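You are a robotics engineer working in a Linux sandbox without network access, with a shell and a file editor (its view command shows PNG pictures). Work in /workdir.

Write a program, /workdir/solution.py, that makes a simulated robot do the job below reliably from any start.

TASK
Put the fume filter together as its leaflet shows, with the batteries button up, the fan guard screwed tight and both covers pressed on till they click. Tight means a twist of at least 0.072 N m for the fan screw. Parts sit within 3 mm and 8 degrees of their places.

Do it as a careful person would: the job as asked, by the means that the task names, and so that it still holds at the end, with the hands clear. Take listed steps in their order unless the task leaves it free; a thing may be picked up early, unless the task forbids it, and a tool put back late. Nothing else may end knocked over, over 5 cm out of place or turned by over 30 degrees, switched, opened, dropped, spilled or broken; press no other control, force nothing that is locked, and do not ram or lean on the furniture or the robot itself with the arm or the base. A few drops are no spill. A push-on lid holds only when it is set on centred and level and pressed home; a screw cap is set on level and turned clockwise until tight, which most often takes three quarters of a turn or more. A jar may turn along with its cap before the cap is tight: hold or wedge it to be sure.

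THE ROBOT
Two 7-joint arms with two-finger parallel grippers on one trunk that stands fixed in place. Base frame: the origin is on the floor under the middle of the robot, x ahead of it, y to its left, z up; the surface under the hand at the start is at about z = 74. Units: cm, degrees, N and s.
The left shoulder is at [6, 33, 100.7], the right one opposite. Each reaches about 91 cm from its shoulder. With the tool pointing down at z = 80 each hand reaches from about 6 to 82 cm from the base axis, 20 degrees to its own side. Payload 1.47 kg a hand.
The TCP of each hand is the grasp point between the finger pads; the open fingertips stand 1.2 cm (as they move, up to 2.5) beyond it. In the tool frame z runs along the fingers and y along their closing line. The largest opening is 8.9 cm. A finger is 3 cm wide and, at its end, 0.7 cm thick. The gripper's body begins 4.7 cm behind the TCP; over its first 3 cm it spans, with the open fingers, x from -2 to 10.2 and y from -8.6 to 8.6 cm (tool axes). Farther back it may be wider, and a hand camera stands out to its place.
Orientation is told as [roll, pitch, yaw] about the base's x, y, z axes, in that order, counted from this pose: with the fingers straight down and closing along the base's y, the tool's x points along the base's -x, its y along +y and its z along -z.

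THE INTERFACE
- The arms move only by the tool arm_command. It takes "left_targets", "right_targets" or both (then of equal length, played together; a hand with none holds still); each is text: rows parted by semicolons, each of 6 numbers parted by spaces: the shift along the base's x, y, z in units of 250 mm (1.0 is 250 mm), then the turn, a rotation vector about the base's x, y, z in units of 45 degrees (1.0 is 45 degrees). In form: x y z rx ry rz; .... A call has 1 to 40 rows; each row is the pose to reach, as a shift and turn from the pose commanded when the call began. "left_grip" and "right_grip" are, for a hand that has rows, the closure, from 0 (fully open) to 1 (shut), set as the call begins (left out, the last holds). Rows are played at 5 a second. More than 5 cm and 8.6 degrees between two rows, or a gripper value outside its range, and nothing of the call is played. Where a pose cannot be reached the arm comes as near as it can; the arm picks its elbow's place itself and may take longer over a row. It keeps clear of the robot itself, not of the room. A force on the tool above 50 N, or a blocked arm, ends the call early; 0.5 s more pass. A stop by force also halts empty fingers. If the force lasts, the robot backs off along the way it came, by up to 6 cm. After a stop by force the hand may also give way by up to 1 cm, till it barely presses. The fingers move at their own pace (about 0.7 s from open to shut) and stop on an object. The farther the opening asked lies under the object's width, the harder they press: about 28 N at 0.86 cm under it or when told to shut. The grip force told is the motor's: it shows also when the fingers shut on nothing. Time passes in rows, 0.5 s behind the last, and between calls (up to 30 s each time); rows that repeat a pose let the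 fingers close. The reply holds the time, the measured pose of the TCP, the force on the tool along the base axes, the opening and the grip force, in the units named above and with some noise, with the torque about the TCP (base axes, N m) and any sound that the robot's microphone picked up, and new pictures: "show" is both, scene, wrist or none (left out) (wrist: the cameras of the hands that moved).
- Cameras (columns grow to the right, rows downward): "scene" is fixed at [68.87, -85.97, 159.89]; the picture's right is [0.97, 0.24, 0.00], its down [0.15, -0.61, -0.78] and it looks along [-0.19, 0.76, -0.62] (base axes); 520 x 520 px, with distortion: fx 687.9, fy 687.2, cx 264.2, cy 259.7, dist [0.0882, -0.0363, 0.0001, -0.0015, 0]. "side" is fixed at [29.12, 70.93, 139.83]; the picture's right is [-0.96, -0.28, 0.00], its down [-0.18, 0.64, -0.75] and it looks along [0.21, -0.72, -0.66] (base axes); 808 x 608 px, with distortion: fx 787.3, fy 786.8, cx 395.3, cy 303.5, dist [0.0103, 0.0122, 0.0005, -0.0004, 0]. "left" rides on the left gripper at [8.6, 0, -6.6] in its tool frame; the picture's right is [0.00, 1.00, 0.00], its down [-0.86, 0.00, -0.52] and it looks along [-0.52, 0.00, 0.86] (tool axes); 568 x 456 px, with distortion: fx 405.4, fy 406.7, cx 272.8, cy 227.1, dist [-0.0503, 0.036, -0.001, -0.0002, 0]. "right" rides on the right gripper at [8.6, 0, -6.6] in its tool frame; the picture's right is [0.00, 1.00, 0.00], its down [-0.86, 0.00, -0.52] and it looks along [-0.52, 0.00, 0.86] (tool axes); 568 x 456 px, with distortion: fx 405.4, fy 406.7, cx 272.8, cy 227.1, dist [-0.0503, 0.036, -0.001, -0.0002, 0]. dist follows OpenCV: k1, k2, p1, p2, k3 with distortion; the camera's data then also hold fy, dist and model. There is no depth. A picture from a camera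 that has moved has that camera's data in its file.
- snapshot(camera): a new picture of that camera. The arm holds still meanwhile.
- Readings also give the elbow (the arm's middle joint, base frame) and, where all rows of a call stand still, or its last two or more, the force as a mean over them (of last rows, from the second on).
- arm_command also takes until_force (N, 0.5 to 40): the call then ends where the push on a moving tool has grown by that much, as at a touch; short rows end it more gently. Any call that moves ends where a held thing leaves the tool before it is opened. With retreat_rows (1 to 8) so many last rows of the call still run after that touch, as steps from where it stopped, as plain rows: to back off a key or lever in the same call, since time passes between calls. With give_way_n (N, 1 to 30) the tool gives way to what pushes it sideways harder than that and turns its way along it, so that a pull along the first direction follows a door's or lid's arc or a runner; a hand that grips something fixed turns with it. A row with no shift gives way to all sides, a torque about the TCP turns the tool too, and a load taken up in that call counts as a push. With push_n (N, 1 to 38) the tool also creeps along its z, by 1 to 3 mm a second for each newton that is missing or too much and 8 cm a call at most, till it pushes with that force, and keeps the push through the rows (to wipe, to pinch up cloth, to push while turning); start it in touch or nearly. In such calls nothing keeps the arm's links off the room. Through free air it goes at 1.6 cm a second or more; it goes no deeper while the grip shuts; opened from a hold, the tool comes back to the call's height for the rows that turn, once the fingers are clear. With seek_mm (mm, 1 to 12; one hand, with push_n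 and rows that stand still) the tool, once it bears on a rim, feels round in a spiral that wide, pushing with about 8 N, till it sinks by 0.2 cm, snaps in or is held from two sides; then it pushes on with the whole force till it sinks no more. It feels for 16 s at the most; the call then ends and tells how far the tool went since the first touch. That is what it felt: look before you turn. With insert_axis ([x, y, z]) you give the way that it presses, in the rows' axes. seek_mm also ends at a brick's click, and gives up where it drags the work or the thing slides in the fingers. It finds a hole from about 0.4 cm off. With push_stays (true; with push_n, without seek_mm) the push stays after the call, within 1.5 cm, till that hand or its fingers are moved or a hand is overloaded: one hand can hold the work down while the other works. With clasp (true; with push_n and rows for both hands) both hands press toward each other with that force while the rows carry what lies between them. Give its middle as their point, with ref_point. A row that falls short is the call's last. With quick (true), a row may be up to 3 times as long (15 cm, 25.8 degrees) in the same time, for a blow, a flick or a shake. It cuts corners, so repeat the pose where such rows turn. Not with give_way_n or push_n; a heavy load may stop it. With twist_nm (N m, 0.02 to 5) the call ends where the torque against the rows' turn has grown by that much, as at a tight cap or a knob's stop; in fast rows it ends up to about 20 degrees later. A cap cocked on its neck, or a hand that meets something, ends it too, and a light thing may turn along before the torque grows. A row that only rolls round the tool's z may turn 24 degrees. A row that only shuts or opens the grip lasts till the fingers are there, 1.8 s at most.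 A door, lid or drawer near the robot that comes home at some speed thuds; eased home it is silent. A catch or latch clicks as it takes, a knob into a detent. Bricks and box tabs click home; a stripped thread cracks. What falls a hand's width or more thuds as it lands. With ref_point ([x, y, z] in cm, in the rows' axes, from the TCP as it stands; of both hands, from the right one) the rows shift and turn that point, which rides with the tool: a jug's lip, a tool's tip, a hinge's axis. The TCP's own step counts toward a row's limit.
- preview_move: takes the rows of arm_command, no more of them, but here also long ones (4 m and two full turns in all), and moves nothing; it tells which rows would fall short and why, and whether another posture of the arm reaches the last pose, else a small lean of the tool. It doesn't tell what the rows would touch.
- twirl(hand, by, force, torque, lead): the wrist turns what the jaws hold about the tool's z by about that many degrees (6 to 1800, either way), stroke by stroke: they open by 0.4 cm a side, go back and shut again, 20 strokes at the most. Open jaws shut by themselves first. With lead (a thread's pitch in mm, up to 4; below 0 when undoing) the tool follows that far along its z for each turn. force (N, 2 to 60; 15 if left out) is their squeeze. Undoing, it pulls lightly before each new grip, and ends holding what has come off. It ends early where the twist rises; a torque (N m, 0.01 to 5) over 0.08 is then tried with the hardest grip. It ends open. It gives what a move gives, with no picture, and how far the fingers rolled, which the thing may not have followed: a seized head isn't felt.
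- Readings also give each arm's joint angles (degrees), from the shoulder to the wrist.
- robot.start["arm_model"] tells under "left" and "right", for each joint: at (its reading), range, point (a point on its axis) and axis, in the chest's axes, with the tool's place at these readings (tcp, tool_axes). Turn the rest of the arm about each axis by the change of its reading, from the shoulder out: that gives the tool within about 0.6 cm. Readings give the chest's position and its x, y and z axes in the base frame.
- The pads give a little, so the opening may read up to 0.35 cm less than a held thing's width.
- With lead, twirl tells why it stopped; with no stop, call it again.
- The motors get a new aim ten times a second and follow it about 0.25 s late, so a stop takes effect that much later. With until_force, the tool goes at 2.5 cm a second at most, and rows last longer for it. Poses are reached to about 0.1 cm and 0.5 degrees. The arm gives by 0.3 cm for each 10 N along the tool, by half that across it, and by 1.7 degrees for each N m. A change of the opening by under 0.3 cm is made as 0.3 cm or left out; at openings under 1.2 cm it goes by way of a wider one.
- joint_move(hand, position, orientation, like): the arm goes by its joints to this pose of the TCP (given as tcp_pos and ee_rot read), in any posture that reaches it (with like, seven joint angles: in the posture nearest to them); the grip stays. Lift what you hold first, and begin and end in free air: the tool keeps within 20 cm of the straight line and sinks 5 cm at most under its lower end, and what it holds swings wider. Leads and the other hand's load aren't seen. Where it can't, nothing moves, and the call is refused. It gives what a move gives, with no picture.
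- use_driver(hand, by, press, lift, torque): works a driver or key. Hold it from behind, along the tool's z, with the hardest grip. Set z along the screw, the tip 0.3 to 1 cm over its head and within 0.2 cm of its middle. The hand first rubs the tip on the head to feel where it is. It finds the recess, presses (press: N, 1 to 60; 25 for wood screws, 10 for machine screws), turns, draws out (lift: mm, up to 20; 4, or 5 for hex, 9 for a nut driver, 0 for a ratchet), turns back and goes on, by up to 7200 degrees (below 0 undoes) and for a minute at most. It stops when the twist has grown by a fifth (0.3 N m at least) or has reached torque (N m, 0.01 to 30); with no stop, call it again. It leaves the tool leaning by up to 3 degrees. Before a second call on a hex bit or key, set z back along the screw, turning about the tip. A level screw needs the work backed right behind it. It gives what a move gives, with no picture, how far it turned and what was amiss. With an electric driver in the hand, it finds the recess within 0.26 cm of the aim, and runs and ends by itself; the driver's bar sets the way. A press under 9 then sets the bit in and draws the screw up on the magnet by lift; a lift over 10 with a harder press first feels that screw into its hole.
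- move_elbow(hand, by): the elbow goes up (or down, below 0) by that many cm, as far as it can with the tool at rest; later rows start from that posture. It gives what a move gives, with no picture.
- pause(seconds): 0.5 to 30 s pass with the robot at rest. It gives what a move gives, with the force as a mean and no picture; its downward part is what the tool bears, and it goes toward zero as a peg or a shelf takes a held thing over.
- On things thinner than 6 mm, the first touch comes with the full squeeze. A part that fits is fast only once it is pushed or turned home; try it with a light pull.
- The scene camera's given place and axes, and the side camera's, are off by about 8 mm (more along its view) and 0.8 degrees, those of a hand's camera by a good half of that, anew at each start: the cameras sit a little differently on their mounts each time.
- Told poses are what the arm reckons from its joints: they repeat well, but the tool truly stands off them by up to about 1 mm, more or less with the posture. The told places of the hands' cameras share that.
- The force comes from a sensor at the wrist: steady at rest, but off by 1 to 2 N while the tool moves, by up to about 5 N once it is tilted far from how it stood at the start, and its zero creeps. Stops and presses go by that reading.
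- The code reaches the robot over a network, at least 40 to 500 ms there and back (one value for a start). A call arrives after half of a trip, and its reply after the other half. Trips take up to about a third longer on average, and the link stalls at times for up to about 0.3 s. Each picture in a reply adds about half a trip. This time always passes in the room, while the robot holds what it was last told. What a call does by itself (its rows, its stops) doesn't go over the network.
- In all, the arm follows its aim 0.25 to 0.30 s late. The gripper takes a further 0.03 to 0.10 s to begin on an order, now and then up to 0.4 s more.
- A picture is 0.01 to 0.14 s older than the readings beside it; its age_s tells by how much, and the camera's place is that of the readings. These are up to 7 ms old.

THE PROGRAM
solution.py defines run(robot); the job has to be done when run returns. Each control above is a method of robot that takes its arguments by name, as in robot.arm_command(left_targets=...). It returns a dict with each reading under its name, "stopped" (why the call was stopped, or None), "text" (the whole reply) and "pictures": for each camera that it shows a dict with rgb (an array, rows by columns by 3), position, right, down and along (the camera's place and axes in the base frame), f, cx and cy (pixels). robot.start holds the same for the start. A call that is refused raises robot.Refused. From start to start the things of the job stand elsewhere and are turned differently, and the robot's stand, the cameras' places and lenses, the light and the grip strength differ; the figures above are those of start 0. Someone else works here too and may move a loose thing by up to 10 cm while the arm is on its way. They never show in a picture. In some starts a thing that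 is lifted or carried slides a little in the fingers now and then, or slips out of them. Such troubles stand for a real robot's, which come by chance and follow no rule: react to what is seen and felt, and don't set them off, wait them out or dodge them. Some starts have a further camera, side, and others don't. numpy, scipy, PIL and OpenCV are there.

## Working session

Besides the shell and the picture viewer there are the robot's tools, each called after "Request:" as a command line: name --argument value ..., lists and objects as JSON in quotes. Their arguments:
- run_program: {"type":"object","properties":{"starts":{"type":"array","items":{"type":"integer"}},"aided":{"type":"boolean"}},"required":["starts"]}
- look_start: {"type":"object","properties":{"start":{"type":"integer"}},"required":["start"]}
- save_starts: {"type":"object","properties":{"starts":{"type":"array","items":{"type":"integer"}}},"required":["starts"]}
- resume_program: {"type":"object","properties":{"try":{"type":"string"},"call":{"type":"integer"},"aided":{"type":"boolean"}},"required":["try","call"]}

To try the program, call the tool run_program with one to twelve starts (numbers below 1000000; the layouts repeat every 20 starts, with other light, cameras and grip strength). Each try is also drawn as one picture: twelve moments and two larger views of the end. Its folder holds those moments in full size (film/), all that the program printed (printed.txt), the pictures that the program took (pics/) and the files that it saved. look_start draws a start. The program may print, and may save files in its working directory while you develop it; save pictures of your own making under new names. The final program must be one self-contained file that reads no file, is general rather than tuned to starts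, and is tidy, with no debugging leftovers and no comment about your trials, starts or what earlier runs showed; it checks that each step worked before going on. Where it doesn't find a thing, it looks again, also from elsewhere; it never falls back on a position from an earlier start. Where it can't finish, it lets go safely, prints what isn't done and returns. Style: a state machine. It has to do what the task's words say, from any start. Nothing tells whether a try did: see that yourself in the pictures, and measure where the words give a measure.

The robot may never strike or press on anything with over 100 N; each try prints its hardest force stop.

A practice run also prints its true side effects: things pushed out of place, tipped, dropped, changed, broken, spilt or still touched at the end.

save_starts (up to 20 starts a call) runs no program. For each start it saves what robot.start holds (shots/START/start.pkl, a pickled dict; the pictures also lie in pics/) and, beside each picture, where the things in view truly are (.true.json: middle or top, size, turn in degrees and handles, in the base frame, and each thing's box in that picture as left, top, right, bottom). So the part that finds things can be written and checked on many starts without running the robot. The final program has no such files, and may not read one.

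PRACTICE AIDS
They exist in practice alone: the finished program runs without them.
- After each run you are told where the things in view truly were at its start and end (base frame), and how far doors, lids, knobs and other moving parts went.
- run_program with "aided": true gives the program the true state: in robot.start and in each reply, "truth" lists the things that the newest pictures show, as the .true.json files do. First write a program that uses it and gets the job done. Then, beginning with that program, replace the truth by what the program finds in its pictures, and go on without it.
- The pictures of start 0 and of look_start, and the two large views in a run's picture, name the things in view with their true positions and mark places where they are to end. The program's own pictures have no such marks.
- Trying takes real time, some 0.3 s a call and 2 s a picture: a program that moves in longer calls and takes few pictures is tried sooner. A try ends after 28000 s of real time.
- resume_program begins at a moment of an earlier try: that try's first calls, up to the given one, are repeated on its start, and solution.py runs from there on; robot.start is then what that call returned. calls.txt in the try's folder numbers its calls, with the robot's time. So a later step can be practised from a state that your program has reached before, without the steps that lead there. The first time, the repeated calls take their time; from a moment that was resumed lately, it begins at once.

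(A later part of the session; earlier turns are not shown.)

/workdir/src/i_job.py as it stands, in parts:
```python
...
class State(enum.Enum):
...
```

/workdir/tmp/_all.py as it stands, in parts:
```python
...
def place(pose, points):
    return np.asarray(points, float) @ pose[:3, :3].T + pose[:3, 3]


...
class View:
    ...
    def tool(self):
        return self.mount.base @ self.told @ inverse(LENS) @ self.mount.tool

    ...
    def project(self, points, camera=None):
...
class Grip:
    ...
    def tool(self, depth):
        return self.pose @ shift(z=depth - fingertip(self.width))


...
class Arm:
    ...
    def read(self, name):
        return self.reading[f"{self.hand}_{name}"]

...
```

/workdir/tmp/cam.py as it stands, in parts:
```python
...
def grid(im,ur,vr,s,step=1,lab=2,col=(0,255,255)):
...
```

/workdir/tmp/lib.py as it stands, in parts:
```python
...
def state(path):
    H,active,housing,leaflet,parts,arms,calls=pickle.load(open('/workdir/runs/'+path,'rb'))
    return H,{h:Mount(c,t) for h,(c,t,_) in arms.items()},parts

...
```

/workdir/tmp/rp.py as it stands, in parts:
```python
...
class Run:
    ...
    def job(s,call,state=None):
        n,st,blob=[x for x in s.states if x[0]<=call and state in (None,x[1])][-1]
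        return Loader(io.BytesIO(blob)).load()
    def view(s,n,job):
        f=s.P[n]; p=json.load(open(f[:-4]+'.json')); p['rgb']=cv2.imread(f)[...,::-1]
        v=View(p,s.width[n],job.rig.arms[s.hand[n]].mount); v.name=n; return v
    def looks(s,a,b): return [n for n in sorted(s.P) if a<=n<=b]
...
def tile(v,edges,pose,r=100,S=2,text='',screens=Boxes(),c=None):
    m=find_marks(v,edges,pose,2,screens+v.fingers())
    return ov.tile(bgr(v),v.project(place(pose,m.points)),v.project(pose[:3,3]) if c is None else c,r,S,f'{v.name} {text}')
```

View /workdir/tmp/m.png

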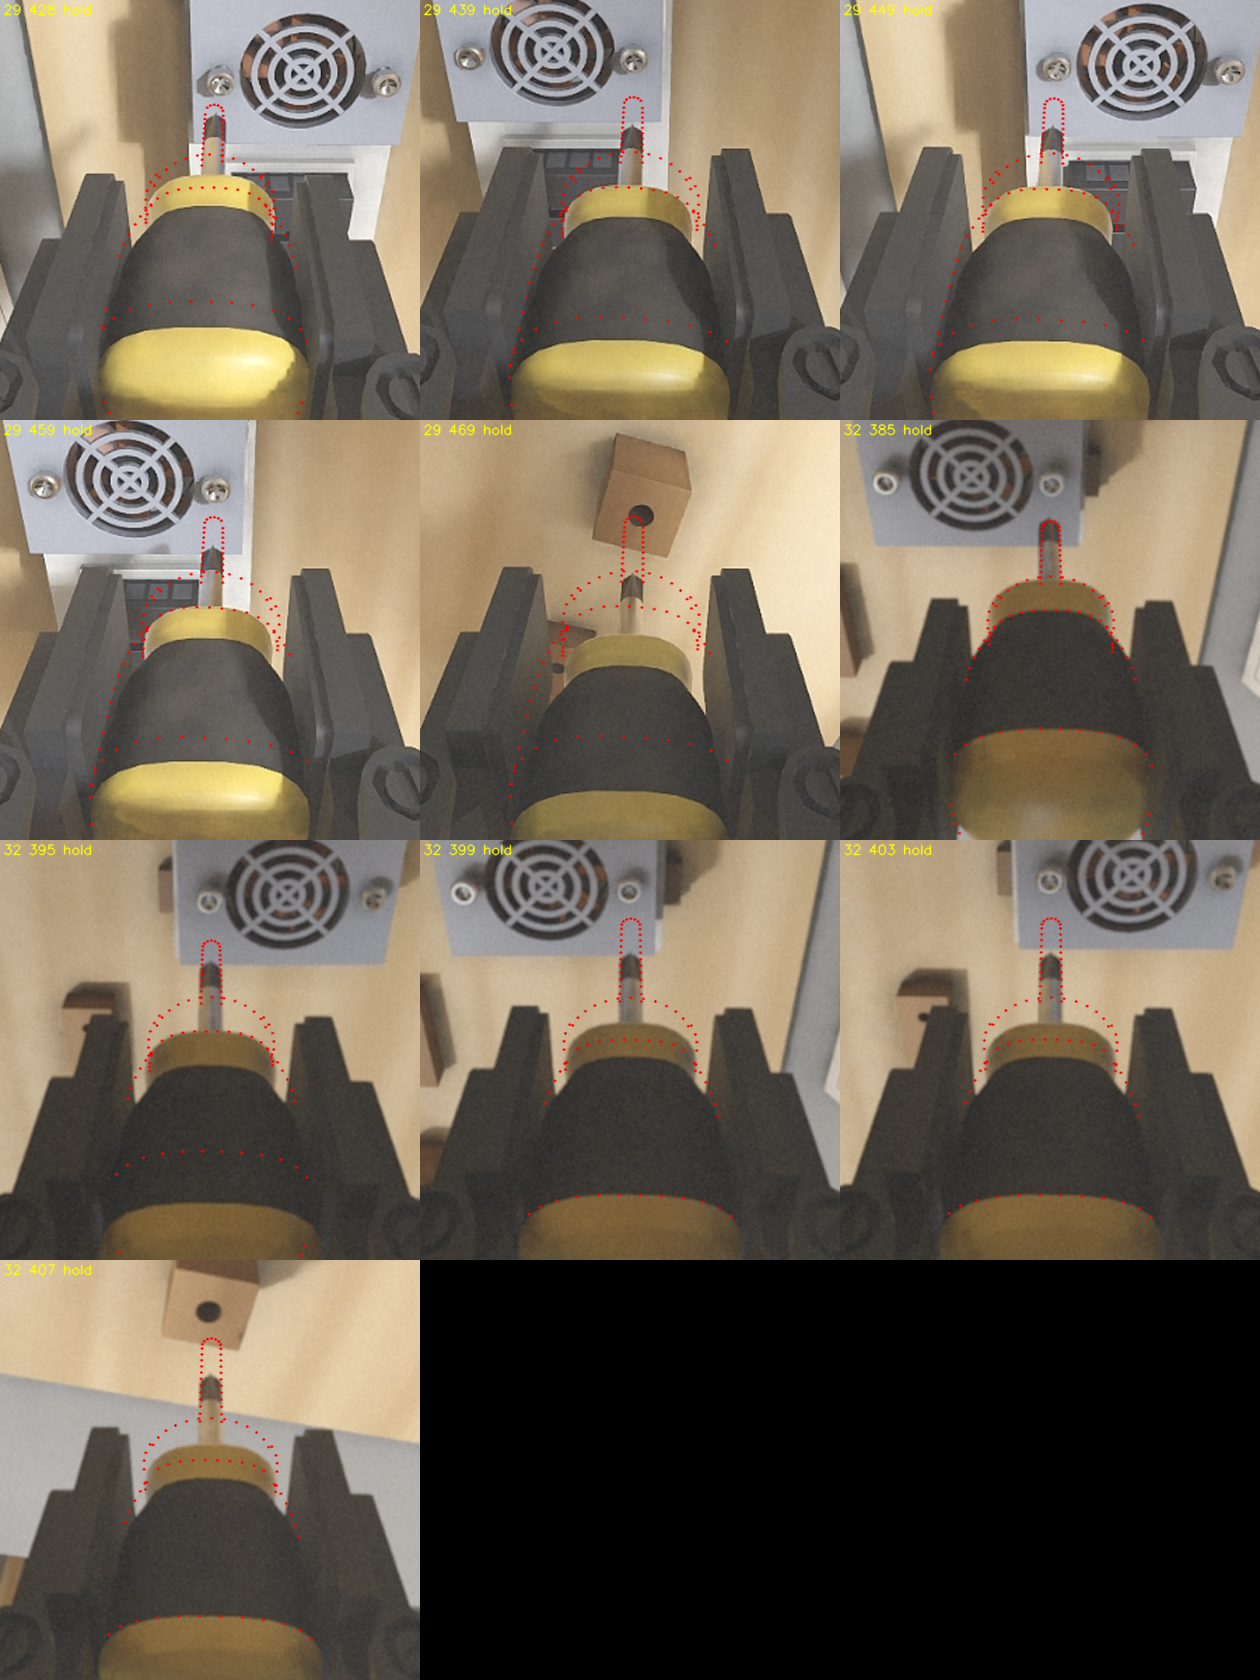

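```bash
cd /workdir && echo "=== 37"; grep -v "^  #" runs/032_start37/log.txt | sed -n '/PLAN.*battery/,/plan fan guard/p' | grep -v "^found\|^== RECOVER\|^sight\|^at take\|^== TAKE\|^== PLAN\|^== CHECK" | head -80 | cut -c1-170
```

```text
=== 37
plan battery right FIT tilt 0 w 1.8 3.6 cost 1.08 [-22.56 -20.54  -1.05   0.04   0.08 -84.76] [ -7.4   1.2  -0.6   0.    0.  -90. ]
== FIT @104 battery setbacks=0 cpu=41 wall=228
hold battery [ 0.   -0.    0.04  0.06 -1.   -0.  ] 0.53 0.71 112
housing [-0.01 -0.    0.   -0.    0.   -0.01] 0.96 244
aimed [ 0.06  0.06  3.82 -0.12  0.03  0.24]
lowered [ 0.03 -0.02  3.56  0.28 -0.37 -0.25]
sought [-0.13  0.09 -0.09  0.08  0.03  0.44]  (right hand): it sank and bears again, or is held from two sides; the commanded pose is now the measured one
lowered [-0.12  0.09 -0.09  0.08  0.03  0.44]
housing [-0.04 -0.04  0.    0.   -0.    0.04] 0.93 271
seated? [-0.03  0.03 -0.02 -0.52 -0.06  0.01] 0.58
plan battery left FIT tilt 0 w 1.8 3.6 cost 1.21 [-12.45  -2.2   -1.02   0.04  -0.12 174.36] [-7.4 -1.2 -0.6  0.  -0.  90. ]
== FIT @130 battery setbacks=0 cpu=42 wall=297
hold battery [ 0.    0.02 -0.34 -0.31 -2.11 -0.01] 0.29 0.59 118
housing [ 0.   -0.02 -0.    0.   -0.    0.12] 0.97 232
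aimed [-0.05 -0.06  3.95 -0.21  0.21 -0.04]
lowered [-0.03 -0.06  3.95 -0.21  0.21 -0.04]
sought [-0.25 -0.18  3.7  -0.81  0.    0.68] 
lowered [-0.19 -0.19  3.69 -0.81  0.    0.08]
hold battery [-0.13 -0.02 -0.    0.11 -0.12  0.  ] 0.56 0.66 110
housing [-0.04  0.    0.   -0.    0.   -0.16] 0.97 216
aimed [-0.01 -0.02  3.85  0.48 -0.01 -0.21]
lowered [-0.02 -0.03  3.69  0.48  0.09 -0.21]
sought [ 0.24  0.24  3.54  0.37 -0.31 -1.2 ] 
lowered [ 0.08  0.34  3.55  0.38  0.39 -0.91]
TROUBLE the part does not go in
== SET_DOWN @159 battery setbacks=1 cpu=44 wall=422
hold battery [-0.   -0.01 -0.25 -0.05  2.24  0.  ] 0.38 0.54 100
lowered [ 0.01 -0.08  0.24 -0.07 -0.56 -0.1 ]
inspect battery (array([ 0.04, -9.32, -1.05,  0.09, -0.02, 79.92]), np.float64(0.55))
plan battery left FIT tilt 0 w 1.8 3.6 cost 1.02 [  0.04  -9.32  -1.05   0.04   0.08 -85.08] [ -7.4  -1.2  -0.6   0.    0.  -90. ]
== FIT @185 battery setbacks=1.5 cpu=47 wall=469
hold battery [-0.    0.01 -0.18 -0.31 -1.17 -0.  ] 0.33 0.66 108
housing [ 0.    0.03  0.   -0.    0.   -0.08] 0.9 299
aimed [ 0.05 -0.06  3.84  0.08 -0.11 -0.2 ]
lowered [ 0.04 -0.04  3.72  0.08  0.09 -0.1 ]
sought [ 0.07 -0.01  0.22 -1.42 -0.01  0.18] n row 1 (left hand): it sank and bears again, or is held from two sides; the commanded pose is now the measured one
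lowered [ 0.06 -0.01  0.22 -1.42 -0.11  0.18]
housing [ 0.03  0.07  0.   -0.    0.   -0.11] 0.93 322
seated? [ 0.02 -0.04 -0.13  0.86  0.44 -0.  ] 0.6
plan yellow filter left FIT tilt 0 w 4.6 6.4 cost 2.04 [ -26.47   -6.02   -1.     -0.04    0.12 -179.67] [-4.4 -0.  -0.6  0.   0.   0. ]
== FIT @209 yellow filter setbacks=0 cpu=48 wall=538
hold yellow filter [-0.01  0.03 -0.27 -0.04 -1.71  0.07] 0.37 0.72 158
housing [-0.02  0.01  0.    0.   -0.    0.05] 0.84 251
aimed [-0.07  0.01  3.92 -0.28  0.24  0.28]
lowered [-0.07  0.01  3.93  0.12  0.04 -0.23]
sought [ 0.18 -0.1   0.3  -1.38  0.13  0.27]  (left hand): it sank and bears again, or is held from two sides; the commanded pose is now the measured one
lowered [ 0.18 -0.12  0.3  -1.38  0.13  0.27]
hold yellow filter [-0.02 -0.01  0.01  0.05  0.11  0.03] 0.75 0.74 156
housing [ 0.01  0.02  0.    0.   -0.    0.14] 0.8 257
aimed [ 0.07 -0.02  3.9   0.13  0.09  0.1 ]
lowered [ 0.08 -0.03  3.9   0.03  0.09  0.1 ]
sought [ 0.19 -0.02  0.27 -0.37 -0.01  0.3 ] 
lowered [ 0.15 -0.02  0.28 -0.77 -0.01 -0.  ]
housing [-0.02 -0.    0.    0.   -0.    0.01] 0.85 376
seated? [-0.01 -0.01  0.02  0.06  0.93  0.11] 0.74
plan carbon cartridge left FIT tilt 0 w 4.6 5.5 cost 3.37 [  3.43 -21.11  -1.03   0.06   0.06 -42.75] [ -2.5   0.   -0.6   0.    0.  180. ]
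== FIT @247 carbon cartridge setbacks=0 cpu=50 wall=682
hold carbon cartridge [-0.01  0.01 -0.2  -0.07 -1.1  -0.06] 0.36 0.92 160
housing [ 0.02  0.01  0.   -0.    0.   -0.01] 1.0 149
aimed [ 0.    0.02  3.89  0.21 -0.36  0.26]
lowered [ 0.06 -0.01  3.79  0.01 -0.36 -0.04]
sought [ 0.03  0.18  0.19  0.81 -0.36 -0.24]  (left hand): it sank and bears again, or is held from two sides; the commanded pose is now the measured one
lowered [ 0.04  0.15  0.19  0.81 -0.36 -0.24]
housing [ 0.02 -0.1  -0.   -0.    0.   -0.02] 0.86 321
seated? [ 0.01  0.04  0.04 -0.38  1.19  0.17] 0.69
plan carbon cartridge left FIT tilt 0 w 4.6 6.4 cost 1.66 [  9.73 -18.9   -1.03   0.08  -0.05 106.27] [ -0.3  -0.   -0.6   0.    0.  180. ]
== FIT @271 carbon cartridge setbacks=0 cpu=51 wall=744
hold carbon cartridge [ 0.01  0.06  0.   -0.04 -0.16 -0.06] 0.46 0.49 160
housing [ 0.62  0.02  0.    0.   -0.    0.01] 0.86 109
aimed [-0.07 -0.04  3.84 -0.29 -0.19  0.27]
lowered [-0.06 -0.03  3.55 -0.19  0.01 -0.23]
sought [ 0.09 -0.27  3.61 -0.4  -0.58 -0.82] 
lowered [ 0.05 -0.23  3.59 -0.29 -0.19 -0.23]
hold carbon cartridge [ 0.01  0.01 -0.   -0.02  0.51 -0.03] 0.47 0.61 160
housing [-0.    0.    0.   -0.    0.   -0.09] 0.79 137
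aimed [-0.04 -0.    3.8  -0.1  -0.07  0.39]
lowered [-0.01 -0.01  3.58 -0.1  -0.07  0.39]
sought [ 0.11 -0.33  3.58 -0.4  -0.36 -0.81] 
lowered [-0.13 -0.23  3.57 -0.3  -0.07 -0.11]
TROUBLE the part does not go in
```

```bash
cd /workdir && echo "=== 38"; grep -v "^  #" runs/032_start38/log.txt | sed -n '/PLAN.*battery/,$p' | grep -v "^== RECOVER\|^at take\|^== TAKE\|^== PLAN\|^== CHECK" | head -75 | cut -c1-170
```

```text
=== 38
plan battery left FIT tilt 0 w 1.8 3.6 cost 1.03 [-26.6    5.43  -1.05  -0.05   0.07 149.27] [ -7.4   1.2  -0.6   0.   -0.  150. ]
sight [ 0.01  0.02 -0.   -0.   -0.    0.  ] 0.69
sight [-0.06 -0.04 -0.    0.   -0.    0.  ] 0.59
== FIT @102 battery setbacks=0 cpu=40 wall=201
hold battery [-0.   -0.01 -0.18  0.04  5.77 -0.  ] 0.28 0.59 110
housing [-0.01  0.01  0.   -0.    0.    0.02] 1.0 257
aimed [ 0.05 -0.01  3.91  0.09 -0.42  0.02]
lowered [-0.04 -0.    3.75  0.35  0.23  0.09]
sought [ 0.13  0.3   2.83 -0.08 -0.1   0.04]  (left hand): it sank and bears again, or is held from two sides; the commanded pose is now the measured one
lowered [ 0.13  0.3   2.83 -0.08 -0.1   0.04]
hold battery [-0.04  0.   -0.    0.03  0.07 -0.  ] 0.39 0.52 110
housing [-0.03 -0.06 -0.    0.   -0.   -0.08] 1.0 260
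aimed [-0.02  0.01  3.92  0.5   0.22  0.09]
lowered [ 0.02 -0.    3.63  0.45  0.14  0.08]
sought [ 0.19  0.38  2.89  0.1  -1.27  0.32]  (left hand): it sank and bears again, or is held from two sides; the commanded pose is now the measured one
lowered [ 0.2   0.38  2.88  0.1  -1.27  0.32]
TROUBLE the part does not go in
== SET_DOWN @131 battery setbacks=1 cpu=42 wall=274
hold battery [-0.   -0.01 -0.2  -0.05  5.41  0.  ] 0.4 0.63 108
lowered [-0.03 -0.03  0.35 -0.07  0.27 -0.13]
inspect battery (array([  3.02, -12.03,  -1.03,  -0.05,   0.03,  92.94]), np.float64(0.64))
plan battery left FIT tilt 0 w 1.8 3.6 cost 1.02 [  3.02 -12.03  -1.03  -0.03  -0.05 -87.06] [ -7.4   1.2  -0.6  -0.   -0.  -90. ]
sight [-0.   -0.03 -0.    0.    0.    0.  ] 0.5
sight [-0.04  0.01 -0.    0.    0.    0.  ] 0.43
== FIT @157 battery setbacks=1.5 cpu=45 wall=315
hold battery [ 0.05 -0.05  0.01  0.28 -0.39 -0.  ] 0.53 0.68 126
housing [-0.01  0.05  0.    0.   -0.   -0.05] 0.99 240
aimed [-0.   -0.08  3.76  0.01 -0.06  0.19]
lowered [ 0.06 -0.09  3.54  0.21  0.34  0.19]
sought [-0.02  0.08 -0.23 -0.19 -0.06 -0.01]  (left hand): it sank and bears again, or is held from two sides; the commanded pose is now the measured one
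lowered [-0.02  0.08 -0.23 -0.19 -0.06 -0.01]
housing [ 0.02 -0.    0.   -0.    0.    0.07] 0.95 291
seated? [ 0.02 -0.02 -0.11  0.41  0.44 -0.01] 0.59
plan battery left FIT tilt 0 w 1.8 3.6 cost 0.99 [ -8.3   -6.61  -1.03  -0.02  -0.06 -91.73] [ -7.4  -1.2  -0.6  -0.   -0.  -90. ]
sight [ 0.04 -0.02 -0.    0.    0.    0.  ] 0.6
sight [-0.05 -0.01 -0.    0.    0.    0.  ] 0.49
== FIT @179 battery setbacks=0 cpu=47 wall=365
hold battery [ 0.   -0.05  0.01  0.3  -0.43  0.  ] 0.57 0.69 126
housing [ 0.03  0.02 -0.   -0.    0.    0.02] 0.91 320
aimed [-0.03  0.05  3.8   0.23 -0.01  0.36]
lowered [-0.02  0.01 -0.1   0.23 -0.01  0.36]
housing [ 0.08 -0.    0.    0.   -0.   -0.11] 0.94 328
seated? [-0.04 -0.02 -0.13  0.77 -0.   -0.  ] 0.63
plan yellow filter left FIT tilt 0 w 4.6 6.4 cost 2.04 [-26.48  -5.99  -1.    -0.06  -0.02   0.09] [-4.4  0.  -0.6  0.   0.   0. ]
sight [-0.04  0.11  0.   -0.   -0.    0.15] 0.72
sight [-0.02  0.01  0.    0.   -0.    0.22] 0.58
== FIT @201 yellow filter setbacks=0 cpu=48 wall=403
hold yellow filter [ 0.03  0.   -0.   -0.12 -0.18  0.11] 0.87 0.88 162
housing [-0.02  0.01 -0.   -0.    0.    0.07] 0.78 253
aimed [ 0.02 -0.04  3.9   0.1  -0.24 -0.12]
lowered [ 0.04  0.05  0.03 -0.1  -0.04  0.18]
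housing [ 0.    0.05  0.    0.   -0.   -0.11] 0.84 392
seated? [-0.01  0.    0.05  0.19  0.3   0.18] 0.75
plan carbon cartridge right FIT tilt 0 w 4.6 6.4 cost 1.66 [  5.48 -17.33  -0.99  -0.06   0.02  78.54] [-2.5  0.  -0.6  0.   0.   0. ]
sight [-0.03  0.01  0.   -0.   -0.    0.35] 0.73
sight [ 0.02 -0.02  0.01 -0.   -0.    0.4 ] 0.67
== FIT @224 carbon cartridge setbacks=0 cpu=49 wall=448
hold carbon cartridge [-0.03  0.01 -0.   -0.15  0.12  0.08] 0.87 0.77 162
housing [-0.02 -0.02  0.    0.   -0.   -0.  ] 0.72 306
aimed [-0.05  0.02  3.92  0.2   0.31 -0.03]
lowered [-0.05  0.04 -0.03  0.2   0.31  0.07]
housing [-0.09 -0.06  0.    0.   -0.   -0.05] 0.83 386
seated? [-0.07 -0.02  0.03  0.25  0.38  0.09] 0.74
plan carbon cartridge left SET_DOWN tilt 35 w 4.6 6.4 cost 4.89 [-25.48  14.52  -3.74  84.68  57.75 -84.71] [ -0.   -18.    -1.01   0.    -0.   150.  ]
sight [-0.16  0.02 -0.   -0.   -0.    0.03] 0.69
sight [ 0.01  0.03  0.01 -0.   -0.    0.18] 0.69
== SET_DOWN @250 carbon cartridge setbacks=0 cpu=51 wall=500
hold carbon cartridge [ 0.06  0.    0.04 -0.01 -0.3  -0.  ] 0.95 0.96 100
lowered [ 0.   -0.07  2.42  0.36 -0.   -0.03]
inspect carbon cartridge (array([  0.13, -18.  ,  -1.  ,  -0.04,   0.07, 149.71]), np.float64(0.27))
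== LOCATE @268 carbon cartridge setbacks=0.5 cpu=58 wall=546
inspect carbon cartridge (array([  0.1 , -18.  ,  -0.99,  -0.05,   0.07, 150.13]), np.float64(0.24))
inspect carbon cartridge (array([  0.11, -18.02,  -0.99,  -0.05,   0.07, 150.1 ]), np.float64(0.28))
inspect carbon cartridge (array([ -1.09, -17.77,  -0.99,  -0.05,   0.07, 151.2 ]), np.float64(0.19))
== SURVEY @299 carbon cartridge setbacks=0.5 cpu=85 wall=641
```

```bash
cd /workdir && sed -n '/TAKE @12[0-9] battery/,/sought/p' runs/032_start37/log.txt | cut -c1-200; cat > tmp/d4.py <<'EOF'
from rp import *
T=[]
def seq(name,take,fit,r=110,S=1.9):
    R=Run(name); j0=R.job(take,'TAKE'); j1=R.job(fit,'FIT' if j0.then is State.FIT else j0.then.name); kind=j1.part.kind
    L=R.looks(take,fit+6)[:4]
    for n in L:
        v=R.view(n,j1)
        pose=j1.transfer.pose if n<fit else v.tool@j1.rig.hold
        T.append(tile(v,kind.edges,pose,r,S,name[9:],c=v.project(place(v.tool,(0,0,2.5)))))
if __name__=='__main__':
    seq('032_start37',122,130); seq('032_start37',203,209); seq('032_start38',95,102); seq('032_start29',413,424)
    T=[t for i,t in enumerate(T) if i%4]
    ov.grid(T)
EOF
cd tmp; OMP_NUM_THREADS=1 timeout 200 python3 d4.py
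```

```text
== TAKE @120 battery setbacks=0 cpu=42 wall=279
  #121 t=250.6 r joint_mov n=1 {} p=[40.8, -18.68, 95.35] r=[0.4, 0.0, -122.4] f=[-0.1, 0.3, 0.4] w=2.56 j=[23, -17, 0, 137, 0, 60, -35]  
  #122 t=254.2 r joint_mov n=1 {} p=[27.95, -50.05, 104.97] r=[-0.1, -0.2, -60.1] f=[-0.5, 0.2, 0.0] w=2.56 j=[-35, -40, -2, 138, -1, 82, -156]  
  #123 t=255.7 l arm_comma n=1 {'grip': 0.595} p=[27.86, 49.9, 105.0] r=[-0.2, 0.0, 59.7] f=[0.0, -0.2, -0.2] w=3.6 j=[-35, -40, -2, 138, -1, 82, -157]  
  #124 t=258.4 l joint_mov n=1 {} p=[49.06, 14.83, 87.51] r=[0.2, -0.2, 84.5] f=[0.1, -0.2, 0.0] w=3.6 j=[15, 6, 8, 125, -1, 48, -72]  
  #125 look left
sight [ 0.08  0.03 -0.    0.   -0.   -0.  ] 0.76
  #126 t=262.9 l arm_comma n=7 {'until_force': 4} p=[49.2, 14.92, 81.53] r=[0.1, -0.1, 84.5] f=[0.0, -0.2, 0.0] w=3.6 j=[15, 13, 8, 128, -3, 39, -71]  
  #127 look left
sight [-0.   -0.04 -0.    0.   -0.   -0.  ] 0.68
  #128 t=264.5 l arm_comma n=1 {'until_force': 4} p=[49.25, 14.74, 81.1] r=[0.1, -0.1, 84.5] f=[-0.1, -0.2, 0.2] w=3.6 j=[15, 14, 8, 128, -3, 38, -70]  
at take [ 0.08 -0.07 -0.03 -0.15 -0.05 -0.1 ]
  #129 t=265.9 l arm_comma n=1 {'grip': 0.899} p=[49.21, 14.79, 81.14] r=[-0.3, 0.2, 84.5] f=[0.0, -0.2, 0.3] w=1.8 j=[15, 14, 8, 128, -3, 38, -70]  
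  #130 t=267.2 l arm_comma n=2 {} p=[49.19, 14.75, 84.08] r=[-0.3, 0.2, 84.5] f=[0.1, -0.3, -0.6] w=1.8 j=[14, 10, 9, 127, -2, 42, -71]  
== FIT @130 battery setbacks=0 cpu=42 wall=297
  #131 t=271.3 l arm_comma n=16 {} p=[49.84, 9.98, 88.6] r=[0.0, 0.1, 0.2] f=[0.0, -0.2, -0.2] w=1.8 j=[11, 11, 17, 118, -4, 52, -149]  
  #132 look left
  #133 t=273.6 l arm_comma n=3 {'until_force': 5} p=[49.83, 10.0, 86.08] r=[0.0, 0.1, 0.2] f=[0.1, -0.3, -0.3] w=1.8 j=[11, 13, 17, 120, -5, 48, -148]  
  #134 look left
hold battery [ 0.    0.02 -0.34 -0.31 -2.11 -0.01] 0.29 0.59 118
housing [ 0.   -0.02 -0.    0.   -0.    0.12] 0.97 232
  #135 t=275.4 l arm_comma n=1 {} p=[49.9, 9.96, 85.84] r=[-0.2, 0.7, 0.3] f=[-0.1, -0.1, -0.1] w=1.8 j=[11, 14, 17, 119, -5, 48, -149]  
  #136 t=276.4 l arm_comma n=1 {} p=[49.87, 9.99, 85.41] r=[0.2, 1.1, 0.2] f=[0.2, -0.2, -0.1] w=1.8 j=[11, 14, 17, 119, -5, 48, -149]  
  #137 t=277.4 l arm_comma n=1 {} p=[49.83, 9.91, 85.15] r=[-0.5, 2.3, 0.2] f=[0.1, 0.0, 1.7] w=1.8 j=[11, 15, 17, 119, -4, 49, -150]  
aimed [-0.05 -0.06  3.95 -0.21  0.21 -0.04]
  #138 t=279.1 l arm_comma n=11 {'until_force': 3} p=[49.84, 9.92, 85.15] r=[-0.5, 2.3, 0.2] f=[0.2, 0.1, 0.8] w=1.8 j=[11, 15, 17, 119, -4, 49, -150]  row 4 (left hand): the force on the tool changed
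  #139 t=280.9 l arm_comma n=14 {'until_force': 3} p=[49.85, 9.91, 85.15] r=[-0.5, 2.3, 0.2] f=[0.0, -0.1, 0.7] w=1.8 j=[11, 15, 17, 118, -4, 49, -150]  row 5 (left hand): the force on the tool change
lowered [-0.03 -0.06  3.95 -0.21  0.21 -0.04]
  #140 look left
  #141 t=298.8 l arm_comma n=1 {'push_n': 8, 'seek_mm': 2.5} p=[49.61, 9.82, 84.89] r=[-1.1, 2.1, 0.9] f=[-0.7, -2.9, 8.8] w=1.8 j=[10, 15, 18, 120, -4, 48, -149]  {'the left tool went since the first
sought [-0.25 -0.18  3.7  -0.81  0.    0.68] 
```

View /workdir/tmp/m.png

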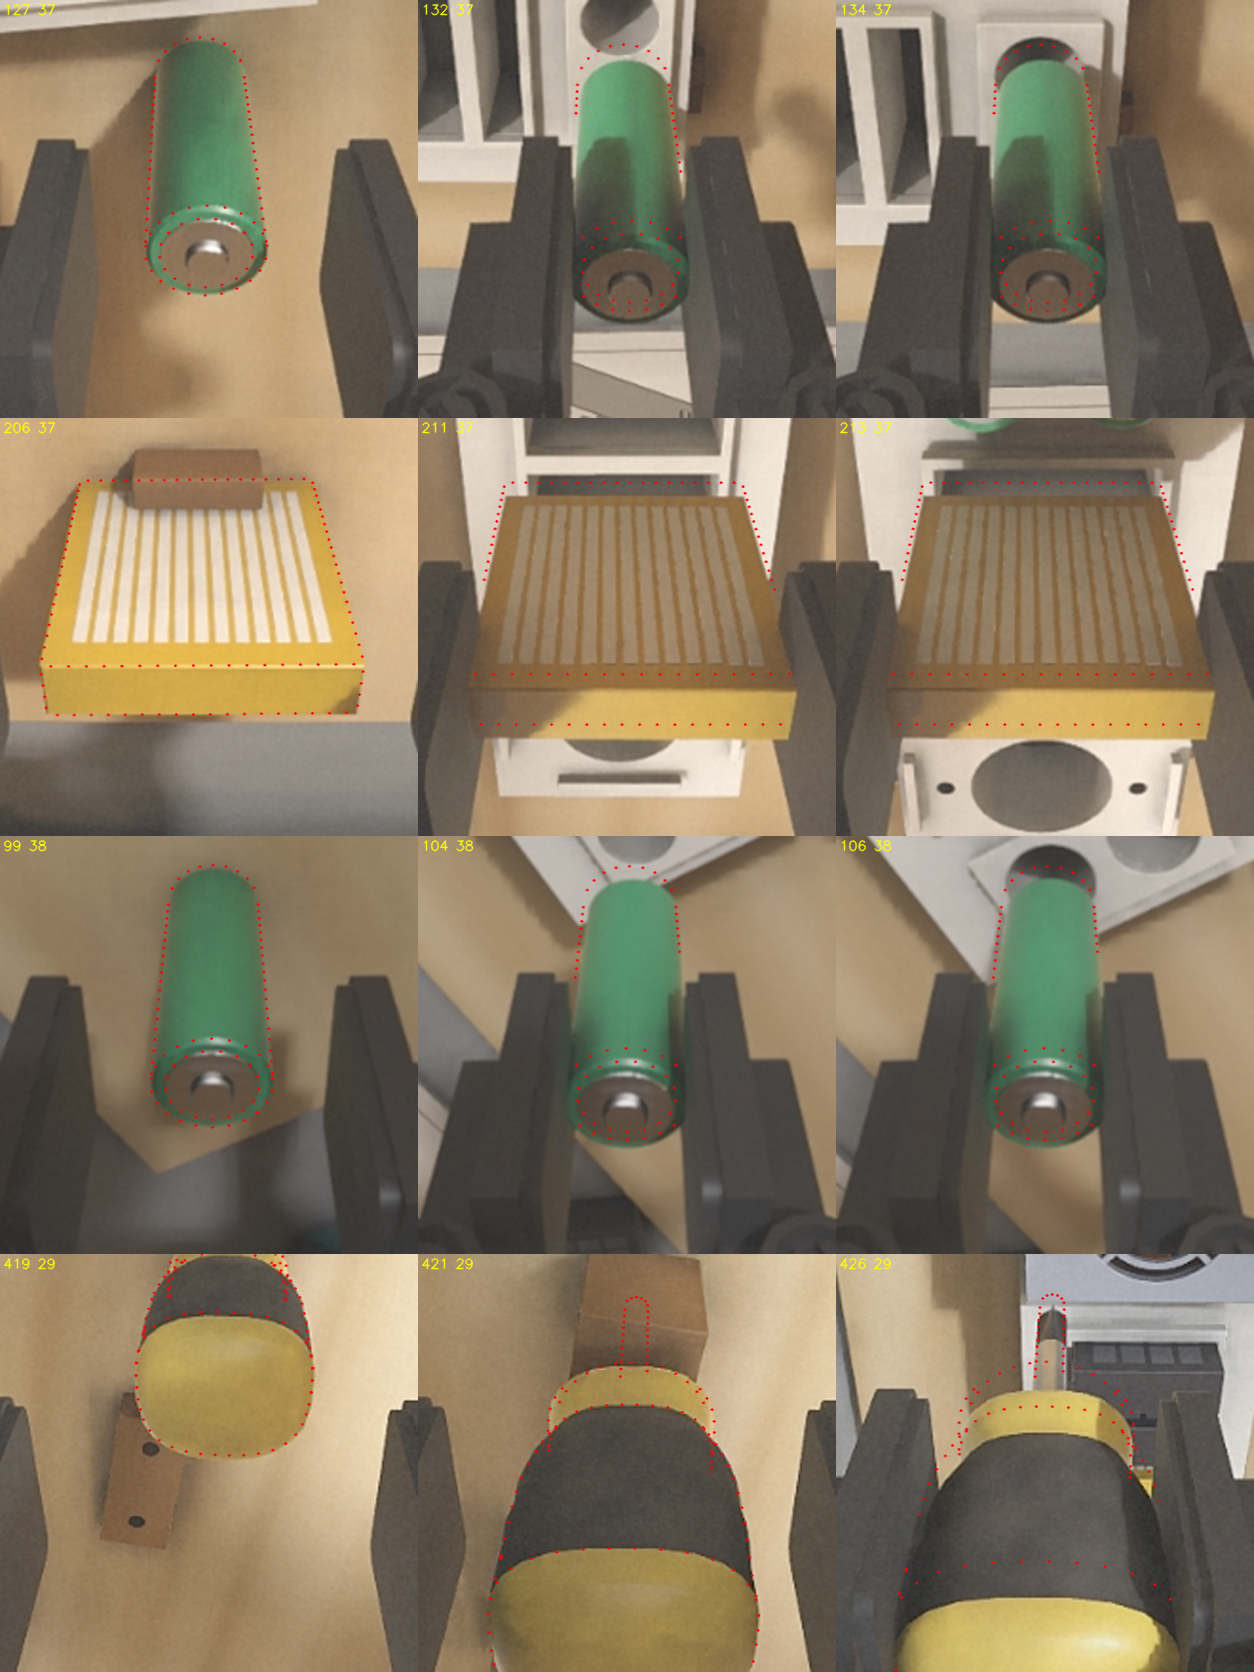

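```bash
cd /workdir && cat > tmp/slides.py <<'EOF'
import glob,re,numpy as np,sys
RIM={'battery':3.6,'yellow filter':3.6,'carbon cartridge':3.6,'fan':0.4,'fan guard':0.57,'blue cover':0.38,'green cover':0.38,'screw':0.73,'screwdriver':3}
for f in sorted(glob.glob('/workdir/runs/0[23]*/log.txt')):
    if f[14:17]<'022': continue
    L=open(f).read().splitlines(); state=''; hand=''; n=0; tot=0; out=[]
    for i,l in enumerate(L):
        if l.startswith('=='): state=l.split()[1]; call=l.split()[2]; first=True
        m=re.match(r'  #\d+ t=\S+ (\w)',l)
        if m: hand=m.group(1)
        m=re.match(r'hold ([a-z ]+) \[(.*)\] (\S+) (\S+)',l)
        if m and first:
            first=False; tot+=1
            v=np.array(m.group(2).split(),float); firm,slid=float(m.group(3)),float(m.group(4))
            if abs(v[0])>0.13 or abs(v[2])>0.12 or abs(v[4])>2 or max(firm,slid)<0.35:
                low=next((x for x in L[i:i+40] if x.startswith('lowered')),'[0 0 9]')
                z=float(low[low.index('[')+1:-1].split()[2]) - (RIM[m.group(1)] if state=='FIT' else 0)
                out.append(f'   {call} {state[:3]} {hand} {m.group(1)[:12]:12} x {v[0]:5.2f} z {v[2]:5.2f} ry {v[4]:5.1f} ({firm} {slid}) stop {z:5.2f}')
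    if tot: print(f[14:-8],len(out),'of',tot); print('\n'.join(out)) if out else 0
EOF
python3 tmp/slides.py
```

```text
Traceback (most recent call last):
  File "/workdir/tmp/slides.py", line 16, in <module>
    z=float(low[low.index('[')+1:-1].split()[2]) - (RIM[m.group(1)] if state=='FIT' else 0)
                ~~~~~~~~~^^^^^
ValueError: substring not found
```

```bash
cd /workdir && sed -i "s/if x.startswith('lowered'))/if x.startswith('lowered ['))/" tmp/slides.py && python3 tmp/slides.py
```

```text
022_start0 2 of 9
   @106 FIT r battery      x  0.43 z -0.05 ry  10.3 (0.33 0.5) stop  5.40
   @141 SET r battery      x -0.23 z -0.18 ry -10.4 (0.37 0.72) stop  9.00
022_start13 0 of 7
022_start4 2 of 11
   @316 SET l battery      x -0.11 z -0.22 ry  -9.4 (0.19 0.91) stop  9.00
   @401 SET l battery      x -0.34 z  0.20 ry  -7.3 (0.47 0.63) stop  9.00
022_start9 6 of 18
   @169 FIT l battery      x -0.16 z  0.11 ry  -0.4 (0.51 0.75) stop  5.40
   @247 FIT l fan          x -0.14 z  0.03 ry  -0.1 (0.65 0.69) stop  8.60
   @292 FIT l screw        x  0.01 z  0.11 ry   3.5 (0.56 0.75) stop  8.27
   @306 SET l screw        x -0.56 z  0.39 ry -13.1 (0.31 0.57) stop  9.00
   @333 FIT l screw        x -0.12 z  0.18 ry  -8.3 (0.48 0.86) stop  8.27
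   @393 FIT r screw        x -0.08 z -0.01 ry  -9.6 (0.67 0.85) stop  8.27
023_start20 0 of 1
023_start24 3 of 29
   @330 FIT l screwdriver  x -0.06 z -0.15 ry   0.3 (0.4 0.55) stop -1.49
   @569 DRI r screwdriver  x  0.16 z  0.89 ry  -0.4 (0.16 0.46) stop  1.28
   @578 FIT r screwdriver  x -0.37 z  0.54 ry  -0.2 (0.44 0.6) stop -1.72
023_start33 0 of 7
024_start21 3 of 18
   @446 SET l screw        x  0.01 z  0.00 ry  -0.0 (0.16 0.16) stop  0.04
   @573 FIT r screwdriver  x -0.17 z -0.11 ry  -5.4 (0.46 0.64) stop -1.41
   @623 FIT l green cover  x -0.47 z  0.27 ry  -1.9 (0.73 0.94) stop -0.52
024_start25 3 of 15
   @106 FIT l battery      x -0.14 z  0.24 ry   1.2 (0.46 0.62) stop -0.33
   @225 FIT l carbon cartr x  0.16 z -0.03 ry  -1.1 (0.72 0.95) stop -3.52
   @299 SET r screw        x -0.02 z -0.02 ry  -0.0 (0.32 0.32) stop -0.02
024_start34 4 of 11
   @118 SET r battery      x -0.51 z  0.60 ry   2.5 (0.52 0.69) stop -0.26
   @146 FIT l battery      x -0.14 z -0.00 ry  -0.3 (0.78 0.85) stop -3.63
   @168 SET l battery      x -0.23 z  0.13 ry   1.2 (0.47 0.71) stop  0.09
   @198 SET l battery      x  0.10 z  0.01 ry  -5.6 (0.55 0.78) stop  0.11
024_start36 2 of 19
   @271 FIT l fan          x -0.19 z  0.04 ry  -0.2 (0.74 0.74) stop -0.05
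   @399 FIT r screw        x  0.01 z  0.02 ry  -0.0 (0.29 0.29) stop  8.27
024_start42 3 of 6
   @100 FIT l battery      x -0.15 z  0.25 ry   0.2 (0.6 0.77) stop -0.20
   @191 FIT r carbon cartr x -0.22 z  0.01 ry  -0.1 (0.67 0.81) stop -3.62
   @214 FIT l fan          x -0.15 z  0.03 ry  -0.2 (0.51 0.54) stop -0.48
024_start53 1 of 14
   @420 FIT r screwdriver  x -0.08 z -0.00 ry   0.0 (0.22 0.33) stop  6.00
028_start25 1 of 2
   @509 FIT l green cover  x -0.28 z  0.26 ry  -1.8 (0.68 0.94) stop -0.24
029_start25 0 of 1
030_start25 0 of 1
031_start22 1 of 8
   @269 FIT r fan guard    x -0.00 z  0.18 ry  -0.3 (0.7 0.86) stop -0.06
031_start23 11 of 22
   @376 DRI r screwdriver  x -0.01 z -0.00 ry  -0.2 (0.33 0.34) stop  9.00
   @400 DRI r screwdriver  x -0.03 z  0.00 ry  -0.1 (0.22 0.33) stop  9.00
   @408 FIT r screwdriver  x -0.00 z -0.00 ry  -0.3 (0.27 0.32) stop  6.00
   @413 DRI r screwdriver  x  0.02 z  0.00 ry  -0.2 (0.21 0.34) stop  9.00
   @421 FIT r screwdriver  x -0.04 z -0.00 ry  -0.1 (0.26 0.33) stop  6.00
   @426 DRI r screwdriver  x  0.02 z  0.00 ry  -0.2 (0.22 0.32) stop  9.00
   @434 FIT r screwdriver  x  0.00 z -0.00 ry  -0.3 (0.25 0.34) stop  6.00
   @439 DRI r screwdriver  x -0.01 z  0.01 ry  -0.3 (0.23 0.33) stop  9.00
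   @447 FIT r screwdriver  x  0.00 z  0.00 ry  -0.2 (0.23 0.32) stop  6.00
   @452 DRI r screwdriver  x  0.00 z  0.00 ry  -0.3 (0.25 0.33) stop  9.00
   @460 FIT r screwdriver  x  0.01 z  0.00 ry  -0.3 (0.27 0.34) stop  6.00
031_start26 1 of 2
   @120 SET r battery      x -0.00 z  0.28 ry  -0.2 (0.49 0.78) stop -0.12
031_start27 1 of 14
   @193 FIT l carbon cartr x  0.00 z  0.47 ry  -0.8 (0.51 0.89) stop -0.05
032_start28 0 of 9
032_start29 4 of 12
   @148 FIT l battery      x -0.00 z -0.23 ry  -3.8 (0.21 0.63) stop  0.15
   @172 FIT l yellow filte x -0.01 z -0.30 ry  -0.9 (0.32 0.7) stop -2.94
   @291 FIT r fan guard    x -0.04 z  0.46 ry   0.1 (0.18 0.77) stop -0.04
   @465 FIT l screwdriver  x  0.02 z -0.00 ry  -0.1 (0.14 0.28) stop -0.18
032_start30 0 of 9
032_start31 1 of 10
   @330 SET r screw        x  0.01 z -0.00 ry  -0.0 (0.31 0.31) stop  0.02
032_start32 4 of 13
   @190 FIT l carbon cartr x  0.15 z  0.02 ry  -0.5 (0.79 0.66) stop -0.02
   @216 FIT r fan          x -0.14 z  0.04 ry   0.2 (0.56 0.34) stop -0.04
   @325 SET l screw        x -0.05 z -0.01 ry   0.0 (0.22 0.22) stop  0.05
   @475 FIT r screwdriver  x -0.00 z  0.19 ry   7.4 (0.38 0.8) stop  0.14
032_start35 2 of 10
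   @203 FIT r fan          x -0.16 z -0.03 ry   0.1 (0.65 0.55) stop -0.47
   @255 SET l screw        x  0.08 z  0.01 ry  -0.0 (0.2 0.2) stop  0.08
032_start37 14 of 26
   @130 FIT l battery      x  0.00 z -0.34 ry  -2.1 (0.29 0.59) stop  0.35
   @159 SET l battery      x -0.00 z -0.25 ry   2.2 (0.38 0.54) stop  0.24
   @185 FIT l battery      x -0.00 z -0.18 ry  -1.2 (0.33 0.66) stop  0.12
   @209 FIT l yellow filte x -0.01 z -0.27 ry  -1.7 (0.37 0.72) stop  0.33
   @247 FIT l carbon cartr x -0.01 z -0.20 ry  -1.1 (0.36 0.92) stop  0.19
   @300 SET l carbon cartr x -0.00 z -0.10 ry  -5.5 (0.32 0.51) stop  0.16
   @348 FIT r fan          x -0.00 z  0.41 ry  -0.4 (0.11 0.7) stop -0.09
   @403 FIT l fan guard    x -0.01 z -0.20 ry   1.7 (0.4 0.55) stop  0.19
   @485 SET r screw        x -0.02 z -0.00 ry  -0.0 (0.29 0.29) stop  0.01
   @556 DRI l screwdriver  x  0.00 z -0.66 ry  -1.9 (0.22 0.54) stop  9.00
   @607 FIT l screwdriver  x -0.01 z -0.03 ry  -4.5 (0.43 0.58) stop  0.36
   @636 FIT l screwdriver  x -0.05 z -0.12 ry   2.0 (0.32 0.64) stop  0.18
   @724 FIT l blue cover   x -0.00 z -0.28 ry   1.1 (0.18 0.5) stop  2.28
   @836 FIT l blue cover   x -0.00 z -0.33 ry   0.8 (0.16 0.57) stop  2.24
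032_start38 2 of 7
   @102 FIT l battery      x -0.00 z -0.18 ry   5.8 (0.28 0.59) stop  0.15
   @131 SET l battery      x -0.00 z -0.20 ry   5.4 (0.4 0.63) stop  0.35
```

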